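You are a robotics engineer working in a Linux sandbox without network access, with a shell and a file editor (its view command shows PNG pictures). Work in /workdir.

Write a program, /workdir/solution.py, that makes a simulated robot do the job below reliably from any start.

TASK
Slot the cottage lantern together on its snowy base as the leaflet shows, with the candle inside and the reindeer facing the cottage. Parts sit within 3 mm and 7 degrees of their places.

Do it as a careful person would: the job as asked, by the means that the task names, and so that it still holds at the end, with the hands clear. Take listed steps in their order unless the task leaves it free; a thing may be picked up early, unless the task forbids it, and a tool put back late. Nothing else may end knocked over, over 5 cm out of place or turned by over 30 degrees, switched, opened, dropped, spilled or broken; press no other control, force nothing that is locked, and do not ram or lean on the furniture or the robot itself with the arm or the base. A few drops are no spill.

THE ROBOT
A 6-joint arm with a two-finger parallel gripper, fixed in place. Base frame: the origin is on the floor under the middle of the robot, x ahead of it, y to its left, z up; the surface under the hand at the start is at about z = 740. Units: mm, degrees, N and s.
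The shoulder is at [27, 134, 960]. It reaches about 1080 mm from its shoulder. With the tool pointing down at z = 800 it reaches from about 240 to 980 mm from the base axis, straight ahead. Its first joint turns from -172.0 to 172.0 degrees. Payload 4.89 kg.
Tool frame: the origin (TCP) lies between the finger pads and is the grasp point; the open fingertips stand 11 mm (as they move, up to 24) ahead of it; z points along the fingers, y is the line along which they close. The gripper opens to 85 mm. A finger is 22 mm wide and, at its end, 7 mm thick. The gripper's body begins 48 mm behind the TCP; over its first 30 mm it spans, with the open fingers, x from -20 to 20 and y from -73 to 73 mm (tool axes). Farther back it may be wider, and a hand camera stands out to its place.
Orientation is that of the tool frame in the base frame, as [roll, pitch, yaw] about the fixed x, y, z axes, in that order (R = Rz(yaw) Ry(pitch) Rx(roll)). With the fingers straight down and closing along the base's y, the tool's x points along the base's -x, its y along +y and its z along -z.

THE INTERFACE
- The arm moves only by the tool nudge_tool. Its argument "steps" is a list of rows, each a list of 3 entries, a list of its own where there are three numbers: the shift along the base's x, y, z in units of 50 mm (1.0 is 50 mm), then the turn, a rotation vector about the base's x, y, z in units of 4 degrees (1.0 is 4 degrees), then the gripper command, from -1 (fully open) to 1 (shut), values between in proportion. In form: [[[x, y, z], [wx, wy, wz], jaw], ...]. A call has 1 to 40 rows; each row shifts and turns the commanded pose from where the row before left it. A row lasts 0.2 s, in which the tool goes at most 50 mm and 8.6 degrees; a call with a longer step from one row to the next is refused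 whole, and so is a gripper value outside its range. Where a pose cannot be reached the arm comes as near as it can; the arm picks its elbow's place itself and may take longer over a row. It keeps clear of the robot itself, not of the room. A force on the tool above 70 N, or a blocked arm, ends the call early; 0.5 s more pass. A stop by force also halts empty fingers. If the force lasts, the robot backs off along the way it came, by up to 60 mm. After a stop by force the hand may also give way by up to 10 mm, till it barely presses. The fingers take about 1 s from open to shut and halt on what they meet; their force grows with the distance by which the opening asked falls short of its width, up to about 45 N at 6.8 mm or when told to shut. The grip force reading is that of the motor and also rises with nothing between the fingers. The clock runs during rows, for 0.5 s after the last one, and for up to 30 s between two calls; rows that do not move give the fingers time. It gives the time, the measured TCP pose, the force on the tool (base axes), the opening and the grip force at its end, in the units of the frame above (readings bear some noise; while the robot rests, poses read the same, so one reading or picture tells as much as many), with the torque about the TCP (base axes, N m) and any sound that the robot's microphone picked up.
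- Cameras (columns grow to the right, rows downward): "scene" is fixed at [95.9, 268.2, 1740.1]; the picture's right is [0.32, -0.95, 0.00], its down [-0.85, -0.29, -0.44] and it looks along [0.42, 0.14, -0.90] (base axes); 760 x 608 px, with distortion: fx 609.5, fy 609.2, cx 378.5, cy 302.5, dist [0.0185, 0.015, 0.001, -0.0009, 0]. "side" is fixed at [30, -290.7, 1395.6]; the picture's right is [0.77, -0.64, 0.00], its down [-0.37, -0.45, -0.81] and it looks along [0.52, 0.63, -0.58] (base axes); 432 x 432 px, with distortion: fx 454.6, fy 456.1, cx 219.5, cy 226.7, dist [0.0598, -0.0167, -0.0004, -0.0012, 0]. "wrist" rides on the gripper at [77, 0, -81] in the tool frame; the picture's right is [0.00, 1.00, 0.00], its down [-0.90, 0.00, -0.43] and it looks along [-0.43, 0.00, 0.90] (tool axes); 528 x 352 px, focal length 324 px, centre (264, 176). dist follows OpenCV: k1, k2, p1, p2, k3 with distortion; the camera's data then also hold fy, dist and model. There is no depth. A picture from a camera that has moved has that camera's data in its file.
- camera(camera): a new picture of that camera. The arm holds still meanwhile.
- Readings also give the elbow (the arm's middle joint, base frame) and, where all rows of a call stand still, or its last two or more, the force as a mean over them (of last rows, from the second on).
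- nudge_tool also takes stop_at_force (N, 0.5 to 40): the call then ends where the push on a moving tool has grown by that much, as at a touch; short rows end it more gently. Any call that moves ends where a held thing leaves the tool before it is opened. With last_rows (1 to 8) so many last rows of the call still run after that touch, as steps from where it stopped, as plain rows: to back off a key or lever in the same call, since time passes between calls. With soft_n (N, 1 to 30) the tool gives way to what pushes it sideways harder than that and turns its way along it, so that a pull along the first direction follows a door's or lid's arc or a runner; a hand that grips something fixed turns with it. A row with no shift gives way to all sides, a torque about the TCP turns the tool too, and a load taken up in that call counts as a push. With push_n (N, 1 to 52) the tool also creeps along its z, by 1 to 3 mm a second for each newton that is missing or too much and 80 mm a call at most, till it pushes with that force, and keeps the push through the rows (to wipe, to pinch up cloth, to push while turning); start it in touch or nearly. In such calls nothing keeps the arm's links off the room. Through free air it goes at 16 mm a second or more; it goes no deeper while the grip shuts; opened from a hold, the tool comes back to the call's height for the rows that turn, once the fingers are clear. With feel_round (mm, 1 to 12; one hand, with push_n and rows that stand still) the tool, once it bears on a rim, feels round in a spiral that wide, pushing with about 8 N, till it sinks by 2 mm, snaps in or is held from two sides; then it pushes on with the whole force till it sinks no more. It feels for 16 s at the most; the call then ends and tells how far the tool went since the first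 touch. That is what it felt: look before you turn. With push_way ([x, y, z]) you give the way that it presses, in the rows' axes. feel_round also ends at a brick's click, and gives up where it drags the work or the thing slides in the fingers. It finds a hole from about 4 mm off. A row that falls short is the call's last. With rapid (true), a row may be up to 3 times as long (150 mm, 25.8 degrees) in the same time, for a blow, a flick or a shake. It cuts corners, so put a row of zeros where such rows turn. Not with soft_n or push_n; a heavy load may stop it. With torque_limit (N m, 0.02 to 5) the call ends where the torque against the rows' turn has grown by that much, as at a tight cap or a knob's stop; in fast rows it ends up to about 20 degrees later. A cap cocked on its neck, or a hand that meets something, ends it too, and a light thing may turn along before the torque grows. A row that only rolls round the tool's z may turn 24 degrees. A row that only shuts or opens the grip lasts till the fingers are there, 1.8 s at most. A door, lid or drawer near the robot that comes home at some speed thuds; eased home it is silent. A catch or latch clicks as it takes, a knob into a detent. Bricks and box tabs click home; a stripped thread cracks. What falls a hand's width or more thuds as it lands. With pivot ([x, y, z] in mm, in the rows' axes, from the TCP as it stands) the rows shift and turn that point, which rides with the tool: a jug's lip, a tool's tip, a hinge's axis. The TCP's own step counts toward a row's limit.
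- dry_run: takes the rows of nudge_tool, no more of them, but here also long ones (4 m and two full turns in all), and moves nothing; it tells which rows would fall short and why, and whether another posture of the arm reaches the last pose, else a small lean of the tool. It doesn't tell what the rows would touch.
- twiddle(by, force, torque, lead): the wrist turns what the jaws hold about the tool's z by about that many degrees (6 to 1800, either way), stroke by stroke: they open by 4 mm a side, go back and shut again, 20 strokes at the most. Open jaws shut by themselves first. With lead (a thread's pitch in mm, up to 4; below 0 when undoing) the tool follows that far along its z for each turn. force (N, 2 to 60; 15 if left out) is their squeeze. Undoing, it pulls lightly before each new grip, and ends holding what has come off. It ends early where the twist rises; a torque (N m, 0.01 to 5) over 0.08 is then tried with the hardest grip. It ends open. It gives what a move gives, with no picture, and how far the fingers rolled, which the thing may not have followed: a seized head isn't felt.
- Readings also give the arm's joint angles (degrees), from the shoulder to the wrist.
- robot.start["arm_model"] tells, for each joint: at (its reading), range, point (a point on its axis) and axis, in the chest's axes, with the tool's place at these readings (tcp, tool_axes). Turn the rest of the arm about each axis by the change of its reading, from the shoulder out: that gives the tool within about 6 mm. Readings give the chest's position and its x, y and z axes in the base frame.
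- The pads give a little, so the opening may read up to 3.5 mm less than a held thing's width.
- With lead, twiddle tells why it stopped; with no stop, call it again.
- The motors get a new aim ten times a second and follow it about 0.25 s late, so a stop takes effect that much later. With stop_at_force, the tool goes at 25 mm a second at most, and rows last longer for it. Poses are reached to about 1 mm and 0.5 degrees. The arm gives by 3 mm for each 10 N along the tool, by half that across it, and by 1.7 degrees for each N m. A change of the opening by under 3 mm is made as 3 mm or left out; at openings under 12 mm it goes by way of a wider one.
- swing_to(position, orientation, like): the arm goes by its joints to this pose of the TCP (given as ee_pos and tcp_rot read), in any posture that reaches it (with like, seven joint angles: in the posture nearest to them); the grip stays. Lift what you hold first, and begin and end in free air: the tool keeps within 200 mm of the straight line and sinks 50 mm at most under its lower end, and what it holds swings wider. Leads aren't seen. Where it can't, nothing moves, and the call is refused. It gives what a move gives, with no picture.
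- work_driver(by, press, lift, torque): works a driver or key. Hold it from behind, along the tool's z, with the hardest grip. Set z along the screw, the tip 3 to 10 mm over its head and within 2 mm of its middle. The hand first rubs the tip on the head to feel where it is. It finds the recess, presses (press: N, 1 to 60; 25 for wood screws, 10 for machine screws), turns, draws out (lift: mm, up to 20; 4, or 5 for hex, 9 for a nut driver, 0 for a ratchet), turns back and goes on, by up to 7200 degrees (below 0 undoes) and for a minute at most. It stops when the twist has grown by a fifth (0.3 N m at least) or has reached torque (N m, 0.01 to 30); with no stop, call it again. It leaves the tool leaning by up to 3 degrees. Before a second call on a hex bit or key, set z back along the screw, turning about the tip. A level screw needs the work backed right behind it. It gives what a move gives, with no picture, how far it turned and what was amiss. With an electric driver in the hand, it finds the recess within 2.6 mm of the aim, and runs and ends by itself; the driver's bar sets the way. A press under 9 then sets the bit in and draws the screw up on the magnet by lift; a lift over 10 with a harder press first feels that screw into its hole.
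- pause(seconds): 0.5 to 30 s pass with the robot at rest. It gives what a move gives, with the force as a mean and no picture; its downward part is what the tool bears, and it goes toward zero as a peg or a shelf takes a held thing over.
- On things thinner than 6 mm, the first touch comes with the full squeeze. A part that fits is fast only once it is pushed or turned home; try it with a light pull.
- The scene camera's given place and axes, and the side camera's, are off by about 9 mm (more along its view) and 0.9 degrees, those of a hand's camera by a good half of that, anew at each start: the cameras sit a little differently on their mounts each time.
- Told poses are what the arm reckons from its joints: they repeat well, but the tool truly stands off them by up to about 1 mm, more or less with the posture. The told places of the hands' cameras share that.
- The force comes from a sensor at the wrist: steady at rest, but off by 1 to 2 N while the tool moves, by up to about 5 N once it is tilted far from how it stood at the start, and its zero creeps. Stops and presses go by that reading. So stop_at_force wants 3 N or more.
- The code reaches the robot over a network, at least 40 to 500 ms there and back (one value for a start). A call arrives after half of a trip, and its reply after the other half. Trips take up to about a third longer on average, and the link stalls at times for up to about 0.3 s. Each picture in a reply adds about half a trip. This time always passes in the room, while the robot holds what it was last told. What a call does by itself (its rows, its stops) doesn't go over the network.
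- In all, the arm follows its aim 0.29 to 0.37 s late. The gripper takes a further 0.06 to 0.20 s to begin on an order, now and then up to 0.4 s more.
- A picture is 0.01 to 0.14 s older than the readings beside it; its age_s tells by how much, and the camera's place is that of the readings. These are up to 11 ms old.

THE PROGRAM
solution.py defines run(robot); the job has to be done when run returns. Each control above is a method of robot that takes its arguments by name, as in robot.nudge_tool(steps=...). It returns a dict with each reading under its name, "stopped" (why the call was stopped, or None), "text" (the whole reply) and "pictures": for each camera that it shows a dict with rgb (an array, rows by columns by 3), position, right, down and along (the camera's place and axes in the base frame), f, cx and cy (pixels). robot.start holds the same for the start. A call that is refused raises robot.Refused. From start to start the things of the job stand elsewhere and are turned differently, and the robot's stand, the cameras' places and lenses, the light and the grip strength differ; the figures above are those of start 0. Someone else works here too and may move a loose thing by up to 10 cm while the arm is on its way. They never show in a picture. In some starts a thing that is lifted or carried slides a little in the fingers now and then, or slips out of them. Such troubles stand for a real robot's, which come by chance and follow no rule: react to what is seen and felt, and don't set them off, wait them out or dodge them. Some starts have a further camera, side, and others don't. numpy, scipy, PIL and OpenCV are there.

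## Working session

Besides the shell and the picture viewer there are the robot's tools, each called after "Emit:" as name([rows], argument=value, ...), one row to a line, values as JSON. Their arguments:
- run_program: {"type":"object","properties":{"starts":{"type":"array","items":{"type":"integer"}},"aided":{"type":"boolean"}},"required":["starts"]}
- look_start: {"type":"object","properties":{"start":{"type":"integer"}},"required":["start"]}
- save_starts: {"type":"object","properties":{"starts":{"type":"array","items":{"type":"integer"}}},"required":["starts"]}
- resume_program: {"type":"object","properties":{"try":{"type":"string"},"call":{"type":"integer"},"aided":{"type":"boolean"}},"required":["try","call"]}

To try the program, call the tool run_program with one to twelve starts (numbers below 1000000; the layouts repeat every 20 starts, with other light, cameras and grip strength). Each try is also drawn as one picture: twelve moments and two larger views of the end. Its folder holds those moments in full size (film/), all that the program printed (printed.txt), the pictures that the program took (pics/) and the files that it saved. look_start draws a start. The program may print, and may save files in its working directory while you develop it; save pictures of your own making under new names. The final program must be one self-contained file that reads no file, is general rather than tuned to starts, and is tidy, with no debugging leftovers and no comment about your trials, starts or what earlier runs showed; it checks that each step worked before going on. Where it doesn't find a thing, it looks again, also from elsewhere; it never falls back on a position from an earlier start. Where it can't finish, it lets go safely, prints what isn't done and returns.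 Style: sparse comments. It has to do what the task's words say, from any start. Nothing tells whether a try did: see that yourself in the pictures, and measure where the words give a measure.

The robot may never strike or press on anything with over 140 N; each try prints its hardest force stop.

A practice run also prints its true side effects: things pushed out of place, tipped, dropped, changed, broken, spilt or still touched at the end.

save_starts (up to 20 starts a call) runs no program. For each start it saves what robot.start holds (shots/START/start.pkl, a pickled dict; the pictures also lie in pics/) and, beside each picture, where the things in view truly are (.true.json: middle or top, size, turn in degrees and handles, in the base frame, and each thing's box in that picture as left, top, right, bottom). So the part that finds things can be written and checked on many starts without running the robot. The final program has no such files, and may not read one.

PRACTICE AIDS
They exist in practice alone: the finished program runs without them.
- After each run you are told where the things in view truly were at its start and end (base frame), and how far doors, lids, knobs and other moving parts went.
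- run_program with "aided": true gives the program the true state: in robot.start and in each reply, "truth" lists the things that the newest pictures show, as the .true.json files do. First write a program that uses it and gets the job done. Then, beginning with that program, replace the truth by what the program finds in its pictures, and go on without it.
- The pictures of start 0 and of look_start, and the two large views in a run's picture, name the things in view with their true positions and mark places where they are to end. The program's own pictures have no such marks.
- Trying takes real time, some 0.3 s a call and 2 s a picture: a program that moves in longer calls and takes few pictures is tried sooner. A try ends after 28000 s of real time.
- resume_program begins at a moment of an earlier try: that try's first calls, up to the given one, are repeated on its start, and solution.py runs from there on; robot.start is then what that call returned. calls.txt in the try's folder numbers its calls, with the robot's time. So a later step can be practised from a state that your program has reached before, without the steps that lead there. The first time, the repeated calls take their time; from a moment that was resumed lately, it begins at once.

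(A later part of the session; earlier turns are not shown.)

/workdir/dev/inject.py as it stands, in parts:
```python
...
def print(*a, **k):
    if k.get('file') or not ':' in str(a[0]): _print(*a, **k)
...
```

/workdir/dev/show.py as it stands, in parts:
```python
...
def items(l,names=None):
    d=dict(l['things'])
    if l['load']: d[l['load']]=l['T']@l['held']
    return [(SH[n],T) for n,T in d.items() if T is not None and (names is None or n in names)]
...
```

Emit:
run_program(starts=[134,135,136,137,138,139,140,141,142,143])

```text
start 134: the program ran to its end; ended at 1083 s after 510 calls; force stops 0; side effects: none; picture: runs/059_start134/film.png
truly, at the start (base frame, mm): snowy base middle [599.0, 219.0, 748.0], turned 3.0 degrees; battery candle middle [593.0, -86.0, 781.0], turned 40.0 degrees; door gable middle [720.0, 532.0, 796.0], turned -93.0 degrees; window gable middle [727.0, 662.0, 796.0], turned -93.0 degrees; side wall middle [675.0, 665.0, 772.0], turned -93.0 degrees; side wall middle [668.0, 535.0, 772.0], turned -93.0 degrees; dormer roof middle [597.0, 654.0, 766.0], turned -29.0 degrees; chimney roof middle [586.0, 538.0, 772.0], turned -93.0 degrees; tabbed fir half middle [737.0, 37.0, 787.0], turned -96.0 degrees; pointed fir half middle [727.0, -50.0, 789.0], turned -96.0 degrees; reindeer middle [718.0, -135.0, 783.0], turned -96.0 degrees; picket fence middle [663.0, 7.0, 764.0], turned -96.0 degrees; picket fence middle [652.0, -92.0, 764.0], turned -96.0 degrees; wall board middle [641.0, 601.0, 747.0], turned -93.0 degrees
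truly, at the end (base frame, mm): snowy base middle [598.0, 219.0, 748.0], turned 3.0 degrees; battery candle middle [566.0, 235.0, 770.0], turned 63.0 degrees; door gable middle [567.0, 204.0, 797.0], turned 2.0 degrees; window gable middle [564.0, 268.0, 797.0], turned 2.0 degrees; side wall middle [603.0, 237.0, 785.0], turned 92.0 degrees; side wall middle [528.0, 234.0, 785.0], turned 93.0 degrees; dormer roof middle [527.0, 234.0, 832.0], turned 2.0 degrees; chimney roof middle [608.0, 238.0, 837.0], turned 2.0 degrees; tabbed fir half middle [664.0, 250.0, 788.0], turned 3.0 degrees; pointed fir half middle [665.0, 250.0, 802.0], turned 93.0 degrees; reindeer middle [659.0, 184.0, 784.0], turned 3.0 degrees; picket fence middle [531.0, 160.0, 765.0], turned -178.0 degrees; picket fence middle [605.0, 163.0, 765.0], turned -177.0 degrees; garden board middle [655.0, -42.0, 747.0], turned -96.0 degrees; cottage lantern leaflet middle [972.0, 225.0, 873.0], turned -96.0 degrees

start 135: the program ran to its end; ended at 974 s after 425 calls; force stops 0; side effects: none; picture: runs/059_start135/film.png
truly, at the start (base frame, mm): snowy base middle [519.0, 257.0, 748.0], turned -18.0 degrees; battery candle middle [683.0, -123.0, 766.0], turned 51.0 degrees; door gable middle [615.0, 451.0, 796.0], turned -87.0 degrees; window gable middle [610.0, 581.0, 796.0], turned -87.0 degrees; side wall middle [558.0, 579.0, 772.0], turned -87.0 degrees; side wall middle [563.0, 449.0, 772.0], turned -87.0 degrees; dormer roof middle [476.0, 576.0, 766.0], turned -87.0 degrees; chimney roof middle [496.0, 475.0, 772.0], turned -81.0 degrees; tabbed fir half middle [619.0, -10.0, 787.0], turned -92.0 degrees; pointed fir half middle [616.0, -97.0, 789.0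], turned -92.0 degrees; reindeer middle [613.0, -182.0, 783.0], turned -92.0 degrees; picket fence middle [548.0, -45.0, 764.0], turned -92.0 degrees; picket fence middle [545.0, -145.0, 764.0], turned -92.0 degrees; garden board middle [546.0, -95.0, 747.0], turned -92.0 degrees; cottage lantern leaflet middle [875.0, 191.0, 873.0], turned -100.0 degrees
truly, at the end (base frame, mm): snowy base middle [519.0, 257.0, 748.0], turned -18.0 degrees; battery candle middle [494.0, 284.0, 770.0], turned 48.0 degrees; door gable middle [484.0, 253.0, 797.0], turned -18.0 degrees; window gable middle [503.0, 314.0, 797.0], turned -18.0 degrees; side wall middle [530.0, 272.0, 785.0], turned 73.0 degrees; side wall middle [458.0, 295.0, 785.0], turned 73.0 degrees; dormer roof middle [457.0, 296.0, 832.0], turned -18.0 degrees; chimney roof middle [534.0, 271.0, 837.0], turned -18.0 degrees; tabbed fir half middle [592.0, 264.0, 788.0], turned -18.0 degrees; pointed fir half middle [591.0, 264.0, 802.0], turned 72.0 degrees; reindeer middle [564.0, 203.0, 784.0], turned -18.0 degrees; picket fence middle [436.0, 225.0, 765.0], turned 162.0 degrees; picket fence middle [506.0, 202.0, 765.0], turned -17.0 degrees; cottage lantern leaflet middle [875.0, 191.0, 873.0], turned -100.0 degrees; garden board middle [546.0, -95.0, 747.0], turned -92.0 degrees; wall board middle [530.0, 512.0, 747.0], turned -87.0 degrees

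start 136: the program ran to its end; ended at 1088 s after 421 calls; force stops 0; side effects: none; picture: runs/059_start136/film.png
truly, at the start (base frame, mm): snowy base middle [565.0, 216.0, 748.0], turned 67.0 degrees; battery candle middle [515.0, -179.0, 781.0], turned -67.0 degrees; door gable middle [677.0, 439.0, 796.0], turned -89.0 degrees; window gable middle [674.0, 569.0, 796.0], turned -89.0 degrees; side wall middle [622.0, 568.0, 772.0], turned -89.0 degrees; side wall middle [625.0, 438.0, 772.0], turned -89.0 degrees; dormer roof middle [491.0, 561.0, 766.0], turned -176.0 degrees; chimney roof middle [488.0, 446.0, 772.0], turned -5.0 degrees; tabbed fir half middle [671.0, 14.0, 787.0], turned -91.0 degrees; pointed fir half middle [670.0, -74.0, 789.0], turned -91.0 degrees; reindeer middle [668.0, -159.0, 783.0], turned -91.0 degrees; picket fence middle [600.0, -23.0, 764.0], turned -91.0 degrees; picket fence middle [599.0, -123.0, 764.0], turned -91.0 degrees; wall board middle [594.0, 502.0, 747.0], turned -89.0 degrees
truly, at the end (base frame, mm): snowy base middle [565.0, 216.0, 748.0], turned 68.0 degrees; battery candle middle [536.0, 193.0, 770.0], turned 25.0 degrees; door gable middle [566.0, 180.0, 797.0], turned 67.0 degrees; window gable middle [507.0, 205.0, 797.0], turned 68.0 degrees; side wall middle [550.0, 228.0, 785.0], turned 158.0 degrees; side wall middle [522.0, 157.0, 785.0], turned 158.0 degrees; dormer roof middle [522.0, 157.0, 832.0], turned 68.0 degrees; chimney roof middle [553.0, 232.0, 837.0], turned 68.0 degrees; tabbed fir half middle [565.0, 288.0, 788.0], turned 68.0 degrees; pointed fir half middle [565.0, 288.0, 802.0], turned 158.0 degrees; reindeer middle [623.0, 255.0, 784.0], turned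 68.0 degrees; picket fence middle [590.0, 129.0, 765.0], turned -113.0 degrees; picket fence middle [618.0, 198.0, 765.0], turned 68.0 degrees; garden board middle [600.0, -73.0, 747.0], turned -91.0 degrees; cottage lantern leaflet middle [899.0, 177.0, 873.0], turned -82.0 degrees; wall board middle [594.0, 502.0, 747.0], turned -89.0 degrees

start 137: the program ran to its end; ended at 917 s after 426 calls; force stops 0; side effects: none; picture: runs/059_start137/film.png
truly, at the start (base frame, mm): snowy base middle [566.0, 342.0, 748.0], turned 178.0 degrees; battery candle middle [532.0, -70.0, 781.0], turned -120.0 degrees; door gable middle [671.0, 562.0, 796.0], turned -94.0 degrees; window gable middle [681.0, 691.0, 796.0], turned -94.0 degrees; side wall middle [629.0, 695.0, 772.0], turned -94.0 degrees; side wall middle [619.0, 566.0, 772.0], turned -94.0 degrees; dormer roof middle [473.0, 701.0, 762.0], turned 180.0 degrees; chimney roof middle [518.0, 564.0, 772.0], turned -144.0 degrees; tabbed fir half middle [674.0, 132.0, 787.0], turned -89.0 degrees; pointed fir half middle [675.0, 44.0, 789.0], turned -89.0 degrees; reindeer middle [677.0, -41.0, 783.0], turned -89.0 degrees; picket fence middle [604.0, 93.0, 764.0], turned -89.0 degrees; picket fence middle [606.0, -7.0, 764.0], turned -89.0 degrees
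truly, at the end (base frame, mm): snowy base middle [566.0, 342.0, 748.0], turned 178.0 degrees; battery candle middle [597.0, 323.0, 770.0], turned 18.0 degrees; door gable middle [599.0, 355.0, 797.0], turned 178.0 degrees; window gable middle [596.0, 292.0, 797.0], turned -2.0 degrees; side wall middle [559.0, 325.0, 785.0], turned -92.0 degrees; side wall middle [635.0, 322.0, 785.0], turned -92.0 degrees; dormer roof middle [636.0, 322.0, 832.0], turned 178.0 degrees; chimney roof middle [555.0, 326.0, 837.0], turned 178.0 degrees; tabbed fir half middle [498.0, 318.0, 788.0], turned 178.0 degrees; pointed fir half middle [498.0, 318.0, 802.0], turned -93.0 degrees; reindeer middle [508.0, 383.0, 784.0], turned 178.0 degrees; picket fence middle [638.0, 395.0, 765.0], turned -2.0 degrees; picket fence middle [564.0, 399.0, 765.0], turned -2.0 degrees; garden board middle [605.0, 43.0, 747.0], turned -89.0 degrees; cottage lantern leaflet middle [923.0, 390.0, 873.0], turned -103.0 degrees; wall board middle [594.0, 633.0, 747.0], turned -94.0 degrees

start 138: the program ran to its end; ended at 961 s after 453 calls; force stops 0; side effects: none; picture: runs/059_start138/film.png
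truly, at the start (base frame, mm): snowy base middle [549.0, 261.0, 748.0], turned -152.0 degrees; battery candle middle [705.0, -114.0, 758.0], turned -89.0 degrees; door gable middle [624.0, 508.0, 796.0], turned -93.0 degrees; window gable middle [631.0, 638.0, 796.0], turned -93.0 degrees; side wall middle [579.0, 641.0, 772.0], turned -93.0 degrees; side wall middle [572.0, 511.0, 772.0], turned -93.0 degrees; dormer roof middle [490.0, 659.0, 766.0], turned -112.0 degrees; chimney roof middle [447.0, 517.0, 772.0], turned -34.0 degrees; tabbed fir half middle [622.0, 74.0, 787.0], turned -93.0 degrees; pointed fir half middle [618.0, -14.0, 789.0], turned -93.0 degrees; reindeer middle [614.0, -99.0, 783.0], turned -93.0 degrees; picket fence middle [550.0, 39.0, 764.0], turned -93.0 degrees; picket fence middle [546.0, -61.0, 764.0], turned -93.0 degrees; wall board middle [546.0, 577.0, 747.0], turned -93.0 degrees
truly, at the end (base frame, mm): snowy base middle [550.0, 261.0, 748.0], turned -152.0 degrees; battery candle middle [587.0, 259.0, 770.0], turned -54.0 degrees; door gable middle [572.0, 288.0, 797.0], turned 27.0 degrees; window gable middle [601.0, 231.0, 797.0], turned 27.0 degrees; side wall middle [553.0, 242.0, 786.0], turned -63.0 degrees; side wall middle [621.0, 277.0, 785.0], turned -63.0 degrees; dormer roof middle [621.0, 277.0, 832.0], turned -153.0 degrees; chimney roof middle [549.0, 240.0, 837.0], turned -153.0 degrees; tabbed fir half middle [504.0, 205.0, 788.0], turned 28.0 degrees; pointed fir half middle [504.0, 205.0, 802.0], turned -63.0 degrees; reindeer middle [480.0, 267.0, 784.0], turned -152.0 degrees; picket fence middle [586.0, 343.0, 765.0], turned 28.0 degrees; picket fence middle [521.0, 309.0, 765.0], turned -152.0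 degrees; garden board middle [549.0, -11.0, 747.0], turned -93.0 degrees; cottage lantern leaflet middle [868.0, 260.0, 873.0], turned -71.0 degrees; wall board middle [547.0, 577.0, 747.0], turned -93.0 degrees

start 139: the program ran to its end; ended at 1117 s after 488 calls; force stops 0; side effects: none; picture: runs/059_start139/film.png
truly, at the start (base frame, mm): snowy base middle [567.0, 298.0, 748.0], turned -2.0 degrees; battery candle middle [407.0, -39.0, 766.0], turned -146.0 degrees; door gable middle [627.0, 505.0, 796.0], turned -87.0 degrees; window gable middle [620.0, 635.0, 796.0], turned -87.0 degrees; side wall middle [568.0, 632.0, 772.0], turned -87.0 degrees; side wall middle [575.0, 503.0, 772.0], turned -87.0 degrees; dormer roof middle [499.0, 622.0, 766.0], turned 170.0 degrees; chimney roof middle [395.0, 494.0, 766.0], turned 93.0 degrees; tabbed fir half middle [651.0, 72.0, 787.0], turned -95.0 degrees; pointed fir half middle [643.0, -15.0, 789.0], turned -95.0 degrees; reindeer middle [635.0, -100.0, 783.0], turned -95.0 degrees; picket fence middle [577.0, 41.0, 764.0], turned -95.0 degrees; picket fence middle [569.0, -59.0, 764.0], turned -95.0 degrees; garden board middle [573.0, -9.0, 747.0], turned -95.0 degrees
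truly, at the end (base frame, mm): snowy base middle [567.0, 298.0, 748.0], turned -2.0 degrees; battery candle middle [535.0, 317.0, 770.0], turned 131.0 degrees; door gable middle [534.0, 285.0, 797.0], turned -3.0 degrees; window gable middle [536.0, 349.0, 797.0], turned -3.0 degrees; side wall middle [573.0, 315.0, 785.0], turned 87.0 degrees; side wall middle [497.0, 319.0, 786.0], turned 87.0 degrees; dormer roof middle [497.0, 319.0, 832.0], turned -2.0 degrees; chimney roof middle [578.0, 315.0, 837.0], turned -2.0 degrees; tabbed fir half middle [635.0, 323.0, 788.0], turned -2.0 degrees; pointed fir half middle [635.0, 323.0, 802.0], turned 88.0 degrees; reindeer middle [624.0, 258.0, 784.0], turned -2.0 degrees; picket fence middle [494.0, 245.0, 765.0], turned 177.0 degrees; picket fence middle [568.0, 242.0, 765.0], turned 178.0 degrees; cottage lantern leaflet middle [877.0, 221.0, 873.0], turned -87.0 degrees; garden board middle [572.0, -9.0, 747.0], turned -95.0 degrees; wall board middle [541.0, 566.0, 747.0], turned -87.0 degrees
chimney roof: it isn't where it was
right fence: it slipped out of the fingers

start 140: the program ran to its end; ended at 897 s after 422 calls; force stops 0; side effects: none; picture: runs/059_start140/film.png
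truly, at the start (base frame, mm): snowy base middle [521.0, 375.0, 748.0], turned -8.0 degrees; battery candle middle [424.0, -18.0, 781.0], turned -146.0 degrees; door gable middle [565.0, 549.0, 796.0], turned -97.0 degrees; window gable middle [580.0, 678.0, 796.0], turned -97.0 degrees; side wall middle [528.0, 685.0, 772.0], turned -97.0 degrees; side wall middle [513.0, 556.0, 772.0], turned -97.0 degrees; dormer roof middle [424.0, 715.0, 766.0], turned -86.0 degrees; chimney roof middle [400.0, 579.0, 772.0], turned 158.0 degrees; tabbed fir half middle [594.0, 120.0, 787.0], turned -96.0 degrees; pointed fir half middle [585.0, 33.0, 789.0], turned -96.0 degrees; reindeer middle [576.0, -52.0, 783.0], turned -96.0 degrees; picket fence middle [520.0, 90.0, 764.0], turned -96.0 degrees; picket fence middle [510.0, -10.0, 764.0], turned -96.0 degrees; cottage lantern leaflet middle [791.0, 323.0, 873.0], turned -85.0 degrees; wall board middle [491.0, 624.0, 747.0], turned -97.0 degrees; garden board middle [515.0, 40.0, 747.0], turned -96.0 degrees
truly, at the end (base frame, mm): snowy base middle [521.0, 375.0, 748.0], turned -8.0 degrees; battery candle middle [492.0, 398.0, 770.0], turned -8.0 degrees; door gable middle [488.0, 365.0, 797.0], turned -7.0 degrees; window gable middle [496.0, 429.0, 797.0], turned -7.0 degrees; side wall middle [530.0, 393.0, 785.0], turned 83.0 degrees; side wall middle [455.0, 402.0, 786.0], turned 83.0 degrees; dormer roof middle [454.0, 402.0, 832.0], turned -7.0 degrees; chimney roof middle [534.0, 392.0, 837.0], turned -7.0 degrees; tabbed fir half middle [592.0, 394.0, 788.0], turned -8.0 degrees; pointed fir half middle [592.0, 394.0, 802.0], turned 82.0 degrees; reindeer middle [575.0, 330.0, 784.0], turned -8.0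 degrees; picket fence middle [444.0, 329.0, 765.0], turned 172.0 degrees; picket fence middle [518.0, 319.0, 765.0], turned 172.0 degrees; cottage lantern leaflet middle [791.0, 323.0, 873.0], turned -85.0 degrees; garden board middle [515.0, 40.0, 747.0], turned -96.0 degrees; wall board middle [491.0, 624.0, 747.0], turned -97.0 degrees

start 141: the program ran to its end; ended at 1156 s after 545 calls; force stops 0; side effects: none; picture: runs/059_start141/film.png
truly, at the start (base frame, mm): snowy base middle [539.0, 193.0, 748.0], turned -152.0 degrees; battery candle middle [764.0, -147.0, 758.0], turned -89.0 degrees; door gable middle [682.0, 435.0, 796.0], turned -90.0 degrees; window gable middle [682.0, 565.0, 796.0], turned -90.0 degrees; side wall middle [630.0, 565.0, 772.0], turned -90.0 degrees; side wall middle [630.0, 435.0, 772.0], turned -90.0 degrees; dormer roof middle [548.0, 566.0, 766.0], turned -90.0 degrees; chimney roof middle [445.0, 425.0, 766.0], turned 118.0 degrees; tabbed fir half middle [670.0, 18.0, 787.0], turned -90.0 degrees; pointed fir half middle [670.0, -70.0, 789.0], turned -90.0 degrees; reindeer middle [670.0, -155.0, 783.0], turned -90.0 degrees; picket fence middle [600.0, -20.0, 764.0], turned -90.0 degrees; picket fence middle [600.0, -120.0, 764.0], turned -90.0 degrees; cottage lantern leaflet middle [884.0, 233.0, 873.0], turned -99.0 degrees; garden board middle [600.0, -70.0, 747.0], turned -90.0 degrees; wall board middle [600.0, 500.0, 747.0], turned -90.0 degrees
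truly, at the end (base frame, mm): snowy base middle [539.0, 193.0, 748.0], turned -152.0 degrees; battery candle middle [576.0, 192.0, 770.0], turned 48.0 degrees; door gable middle [561.0, 221.0, 797.0], turned 28.0 degrees; window gable middle [591.0, 164.0, 797.0], turned -152.0 degrees; side wall middle [543.0, 175.0, 786.0], turned -62.0 degrees; side wall middle [609.0, 210.0, 785.0], turned -62.0 degrees; dormer roof middle [610.0, 211.0, 832.0], turned -152.0 degrees; chimney roof middle [538.0, 172.0, 837.0], turned -152.0 degrees; tabbed fir half middle [494.0, 137.0, 788.0], turned -152.0 degrees; pointed fir half middle [494.0, 137.0, 802.0], turned -62.0 degrees; reindeer middle [470.0, 199.0, 784.0], turned -152.0 degrees; picket fence middle [575.0, 275.0, 765.0], turned 28.0 degrees; picket fence middle [510.0, 241.0, 765.0], turned 28.0 degrees; garden board middle [601.0, -70.0, 747.0], turned -90.0 degrees; cottage lantern leaflet middle [884.0, 233.0, 873.0], turned -99.0 degrees; wall board middle [600.0, 500.0, 747.0], turned -90.0 degrees
right fence: it slipped out of the fingers

start 142: the program ran to its end; ended at 978 s after 435 calls; force stops 0; side effects: none; picture: runs/059_start142/film.png
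truly, at the start (base frame, mm): snowy base middle [570.0, 295.0, 748.0], turned -9.0 degrees; battery candle middle [711.0, -37.0, 758.0], turned -100.0 degrees; door gable middle [633.0, 585.0, 796.0], turned -79.0 degrees; window gable middle [610.0, 713.0, 796.0], turned -79.0 degrees; side wall middle [558.0, 704.0, 772.0], turned -79.0 degrees; side wall middle [582.0, 576.0, 772.0], turned -79.0 degrees; dormer roof middle [441.0, 703.0, 766.0], turned 83.0 degrees; chimney roof middle [413.0, 548.0, 766.0], turned -4.0 degrees; tabbed fir half middle [630.0, 96.0, 787.0], turned -94.0 degrees; pointed fir half middle [624.0, 8.0, 789.0], turned -94.0 degrees; reindeer middle [618.0, -76.0, 783.0], turned -94.0 degrees; picket fence middle [558.0, 63.0, 764.0], turned -94.0 degrees; picket fence middle [551.0, -37.0, 764.0], turned -94.0 degrees; wall board middle [541.0, 634.0, 747.0], turned -79.0 degrees
truly, at the end (base frame, mm): snowy base middle [569.0, 295.0, 748.0], turned -9.0 degrees; battery candle middle [541.0, 319.0, 770.0], turned 162.0 degrees; door gable middle [535.0, 286.0, 797.0], turned -9.0 degrees; window gable middle [546.0, 349.0, 797.0], turned -9.0 degrees; side wall middle [578.0, 312.0, 785.0], turned 80.0 degrees; side wall middle [503.0, 324.0, 785.0], turned 80.0 degrees; dormer roof middle [503.0, 325.0, 832.0], turned -10.0 degrees; chimney roof middle [583.0, 310.0, 837.0], turned -10.0 degrees; tabbed fir half middle [640.0, 312.0, 788.0], turned -9.0 degrees; pointed fir half middle [640.0, 312.0, 802.0], turned 81.0 degrees; reindeer middle [622.0, 248.0, 784.0], turned -9.0 degrees; picket fence middle [491.0, 251.0, 765.0], turned 171.0 degrees; picket fence middle [564.0, 239.0, 765.0], turned 170.0 degrees; garden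 board middle [554.0, 13.0, 747.0], turned -94.0 degrees; cottage lantern leaflet middle [864.0, 321.0, 873.0], turned -83.0 degrees

start 143: the program ran to its end; ended at 1005 s after 463 calls; force stops 0; side effects: none; picture: runs/059_start143/film.png
truly, at the start (base frame, mm): snowy base middle [661.0, 195.0, 748.0], turned -60.0 degrees; battery candle middle [511.0, -101.0, 766.0], turned 15.0 degrees; door gable middle [732.0, 435.0, 796.0], turned -90.0 degrees; window gable middle [732.0, 565.0, 796.0], turned -90.0 degrees; side wall middle [680.0, 565.0, 772.0], turned -90.0 degrees; side wall middle [680.0, 435.0, 772.0], turned -90.0 degrees; dormer roof middle [603.0, 600.0, 766.0], turned -145.0 degrees; chimney roof middle [501.0, 431.0, 766.0], turned 31.0 degrees; tabbed fir half middle [755.0, 2.0, 787.0], turned -89.0 degrees; pointed fir half middle [756.0, -86.0, 789.0], turned -89.0 degrees; reindeer middle [758.0, -171.0, 783.0], turned -89.0 degrees; picket fence middle [686.0, -37.0, 764.0], turned -89.0 degrees; picket fence middle [687.0, -137.0, 764.0], turned -89.0 degrees; garden board middle [686.0, -87.0, 747.0], turned -89.0 degrees
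truly, at the end (base frame, mm): snowy base middle [661.0, 195.0, 748.0], turned -60.0 degrees; battery candle middle [661.0, 231.0, 770.0], turned -161.0 degrees; door gable middle [634.0, 215.0, 797.0], turned -60.0 degrees; window gable middle [689.0, 248.0, 797.0], turned -60.0 degrees; side wall middle [680.0, 198.0, 786.0], turned 31.0 degrees; side wall middle [642.0, 264.0, 785.0], turned 30.0 degrees; dormer roof middle [641.0, 265.0, 832.0], turned -59.0 degrees; chimney roof middle [683.0, 195.0, 837.0], turned -59.0 degrees; tabbed fir half middle [720.0, 151.0, 788.0], turned -60.0 degrees; pointed fir half middle [720.0, 150.0, 802.0], turned 29.0 degrees; reindeer middle [658.0, 124.0, 784.0], turned -60.0 degrees; picket fence middle [578.0, 227.0, 765.0], turned 120.0 degrees; picket fence middle [615.0, 163.0, 765.0], turned -59.0 degrees; garden board middle [688.0, -87.0, 747.0], turned -89.0 degrees; cottage lantern leaflet middle [964.0, 195.0, 873.0], turned -86.0 degrees; wall board middle [650.0, 500.0, 747.0], turned -90.0 degrees
chimney roof: it isn't where it was
```

```bash
cd /workdir; ls runs/059_start139 runs/059_start139/film | head -30; cat runs/059_start*/printed.txt; cat > /tmp/judge.py <<'E'
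import numpy as np
R={
134:[(598,219,748,3),(566,235,770,63),(567,204,797,2),(564,268,797,2),(603,237,785,92),(528,234,785,93),(527,234,832,2),(608,238,837,2),(664,250,788,3),(665,250,802,93),(659,184,784,3),(531,160,765,-178),(605,163,765,-177)],
135:[(519,257,748,-18),(494,284,770,48),(484,253,797,-18),(503,314,797,-18),(530,272,785,73),(458,295,785,73),(457,296,832,-18),(534,271,837,-18),(592,264,788,-18),(591,264,802,72),(564,203,784,-18),(436,225,765,162),(506,202,765,-17)],
136:[(565,216,748,68),(536,193,770,25),(566,180,797,67),(507,205,797,68),(550,228,785,158),(522,157,785,158),(522,157,832,68),(553,232,837,68),(565,288,788,68),(565,288,802,158),(623,255,784,68),(590,129,765,-113),(618,198,765,68)],
137:[(566,342,748,178),(597,323,770,18),(599,355,797,178),(596,292,797,-2),(559,325,785,-92),(635,322,785,-92),(636,322,832,178),(555,326,837,178),(498,318,788,178),(498,318,802,-93),(508,383,784,178),(638,395,765,-2),(564,399,765,-2)],
138:[(550,261,748,-152),(587,259,770,-54),(572,288,797,27),(601,231,797,27),(553,242,786,-63),(621,277,785,-63),(621,277,832,-153),(549,240,837,-153),(504,205,788,28),(504,205,802,-63),(480,267,784,-152),(586,343,765,28),(521,309,765,-152)],
139:[(567,298,748,-2),(535,317,770,131),(534,285,797,-3),(536,349,797,-3),(573,315,785,87),(497,319,786,87),(497,319,832,-2),(578,315,837,-2),(635,323,788,-2),(635,323,802,88),(624,258,784,-2),(494,245,765,177),(568,242,765,178)],
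140:[(521,375,748,-8),(492,398,770,-8),(488,365,797,-7),(496,429,797,-7),(530,393,785,83),(455,402,786,83),(454,402,832,-7),(534,392,837,-7),(592,394,788,-8),(592,394,802,82),(575,330,784,-8),(444,329,765,172),(518,319,765,172)],
141:[(539,193,748,-152),(576,192,770,48),(561,221,797,28),(591,164,797,-152),(543,175,786,-62),(609,210,785,-62),(610,211,832,-152),(538,172,837,-152),(494,137,788,-152),(494,137,802,-62),(470,199,784,-152),(575,275,765,28),(510,241,765,28)],
142:[(569,295,748,-9),(541,319,770,162),(535,286,797,-9),(546,349,797,-9),(578,312,785,80),(503,324,785,80),(503,325,832,-10),(583,310,837,-10),(640,312,788,-9),(640,312,802,81),(622,248,784,-9),(491,251,765,171),(564,239,765,170)],
143:[(661,195,748,-60),(661,231,770,-161),(634,215,797,-60),(689,248,797,-60),(680,198,786,31),(642,264,785,30),(641,265,832,-59),(683,195,837,-59),(720,151,788,-60),(720,150,802,29),(658,124,784,-60),(578,227,765,120),(615,163,765,-59)],
}
W=[(-32,18,770,0,0),(-32,-14,797,0,180),(-32,50,797,0,180),(6,18,785.5,90,180),(-70,18,785.5,90,180),(-70.4,18,832,0,360),(10,18,837,0,360),(67,28,788,0,180),(67,28,802,90,180),(59.6,-38,784,0,360),(-70,-56,765,0,180),(4,-56,765,0,180)]
for s,r in R.items():
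    b=r[0];a=np.radians(b[3]);M=np.array([[np.cos(a),np.sin(a)],[-np.sin(a),np.cos(a)]])
    d=[];t=[]
    for p,w in zip(r[1:],W):
        q=M@(np.array(p[:2])-b[:2]);d.append(np.linalg.norm([q[0]-w[0],q[1]-w[1],p[2]-w[2]]))
        t.append(abs((p[3]-b[3]-w[3]+w[4]/2)%w[4]-w[4]/2) if w[4] else 0)
    print(s,'max mm %.1f'%max(d),'max deg',max(t))
E
python3 /tmp/judge.py
```

```text
runs/059_start139:
calls.txt
film
film.png
pics
printed.txt
solution.py

runs/059_start139/film:
00_0s.png
01_30s.png
02_53s.png
03_129s.png
04_208s.png
05_262s.png
06_331s.png
07_408s.png
08_517s.png
09_726s.png
10_901s.png
11_1117s.png
chimney roof: it isn't where it was
right fence: it slipped out of the fingers
right fence: it slipped out of the fingers
chimney roof: it isn't where it was
134 max mm 1.6 max deg 1.0
135 max mm 1.2 max deg 1.0
136 max mm 2.1 max deg 1.0
137 max mm 1.7 max deg 1.0
138 max mm 1.3 max deg 1.0
139 max mm 1.2 max deg 1.0
140 max mm 1.3 max deg 1.0
141 max mm 1.5 max deg 0
142 max mm 1.8 max deg 1.0
143 max mm 1.6 max deg 1.0
```

View /workdir/runs/059_start139/film.png

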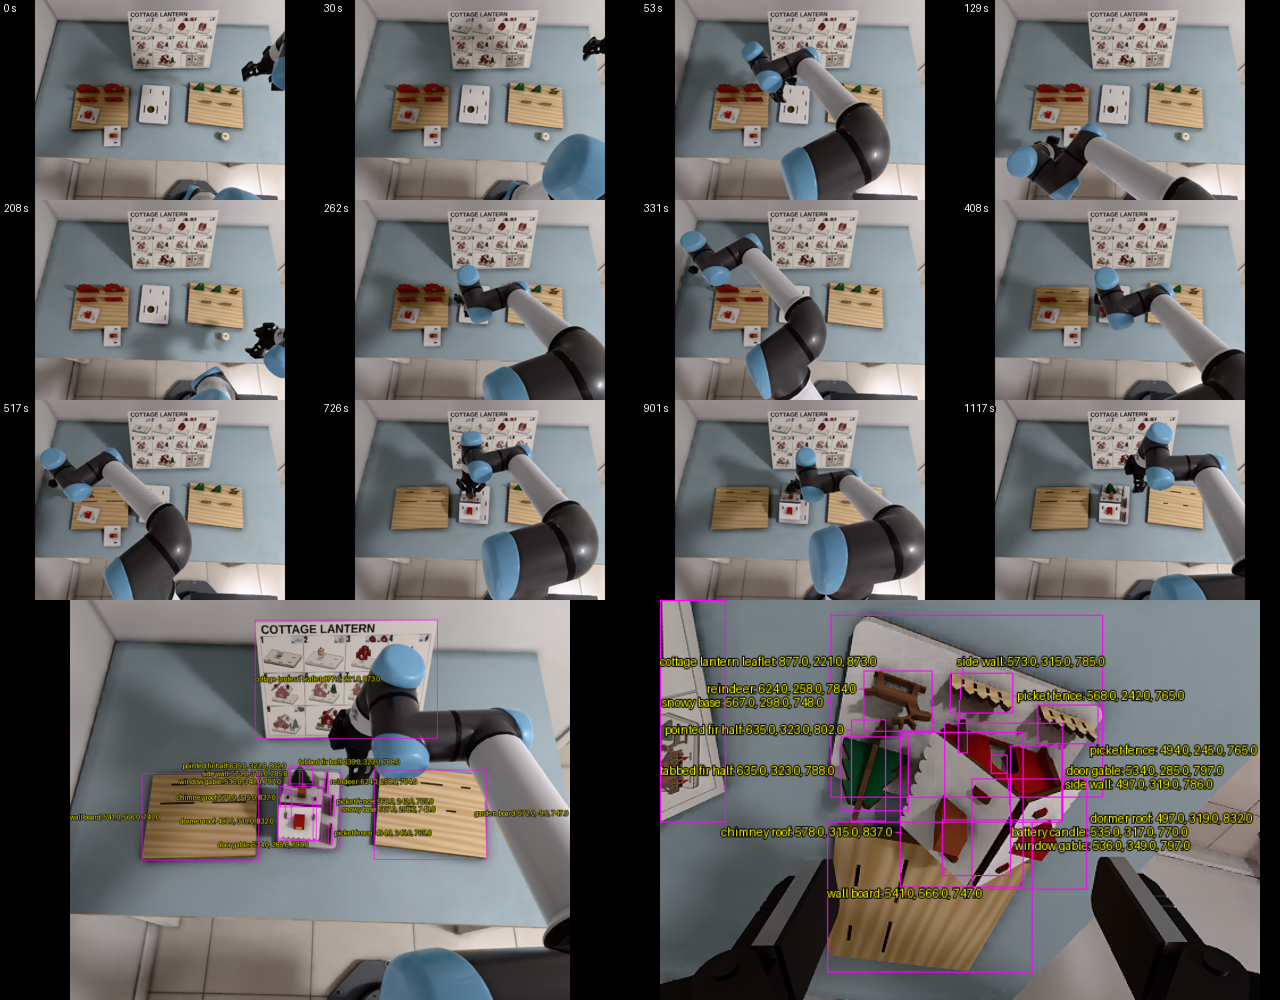

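View /workdir/runs/059_start141/film.png

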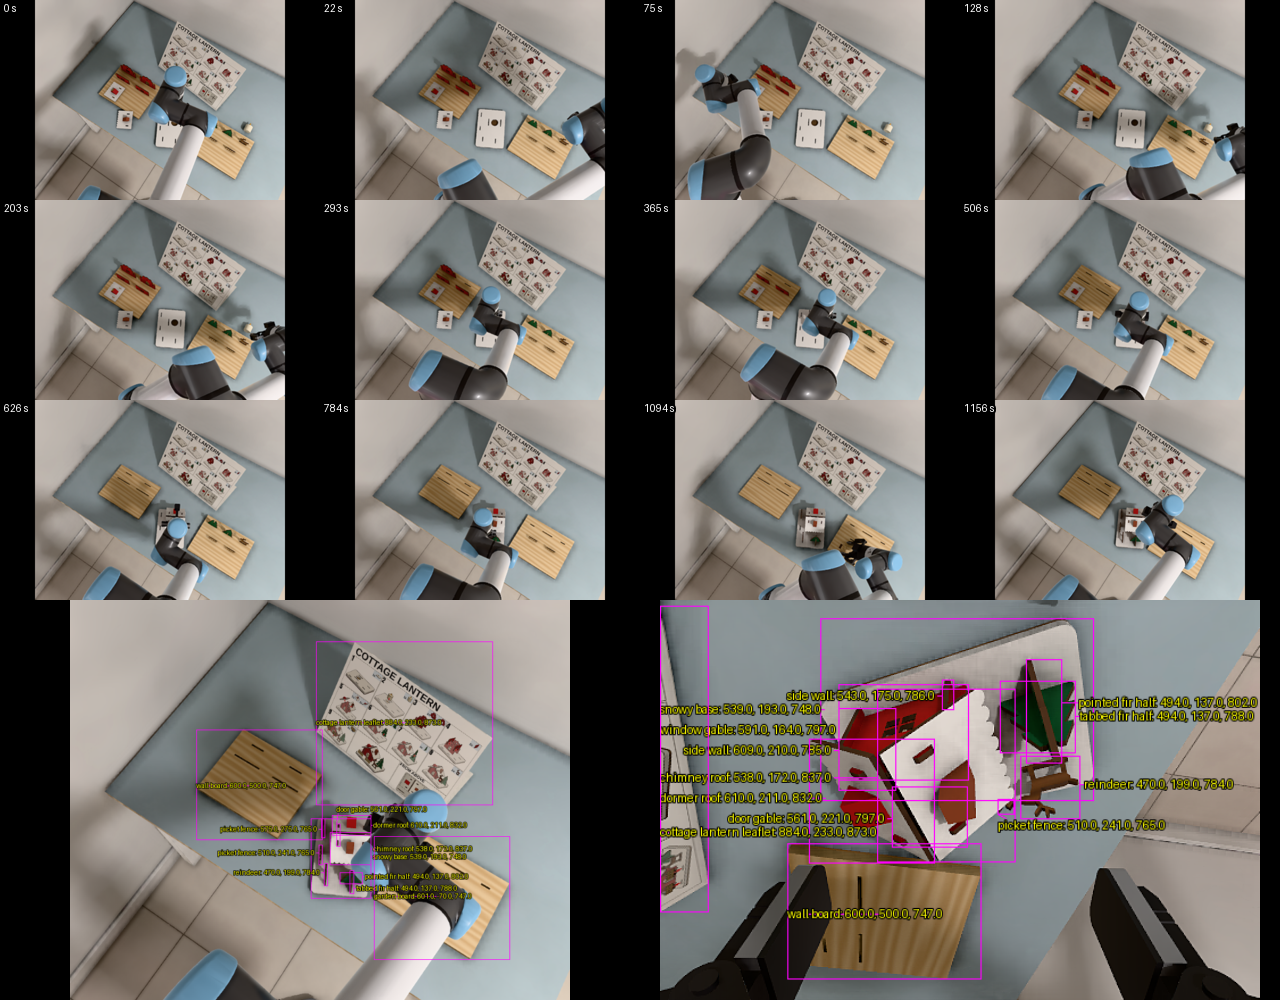

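```bash
cd /workdir; cmp solution.py runs/059_start143/solution.py && echo same; grep -nE "truth|pickle|np\.load|imread|[^._]open\(" solution.py
```

```text
same
224:    def open(self, opening):
```

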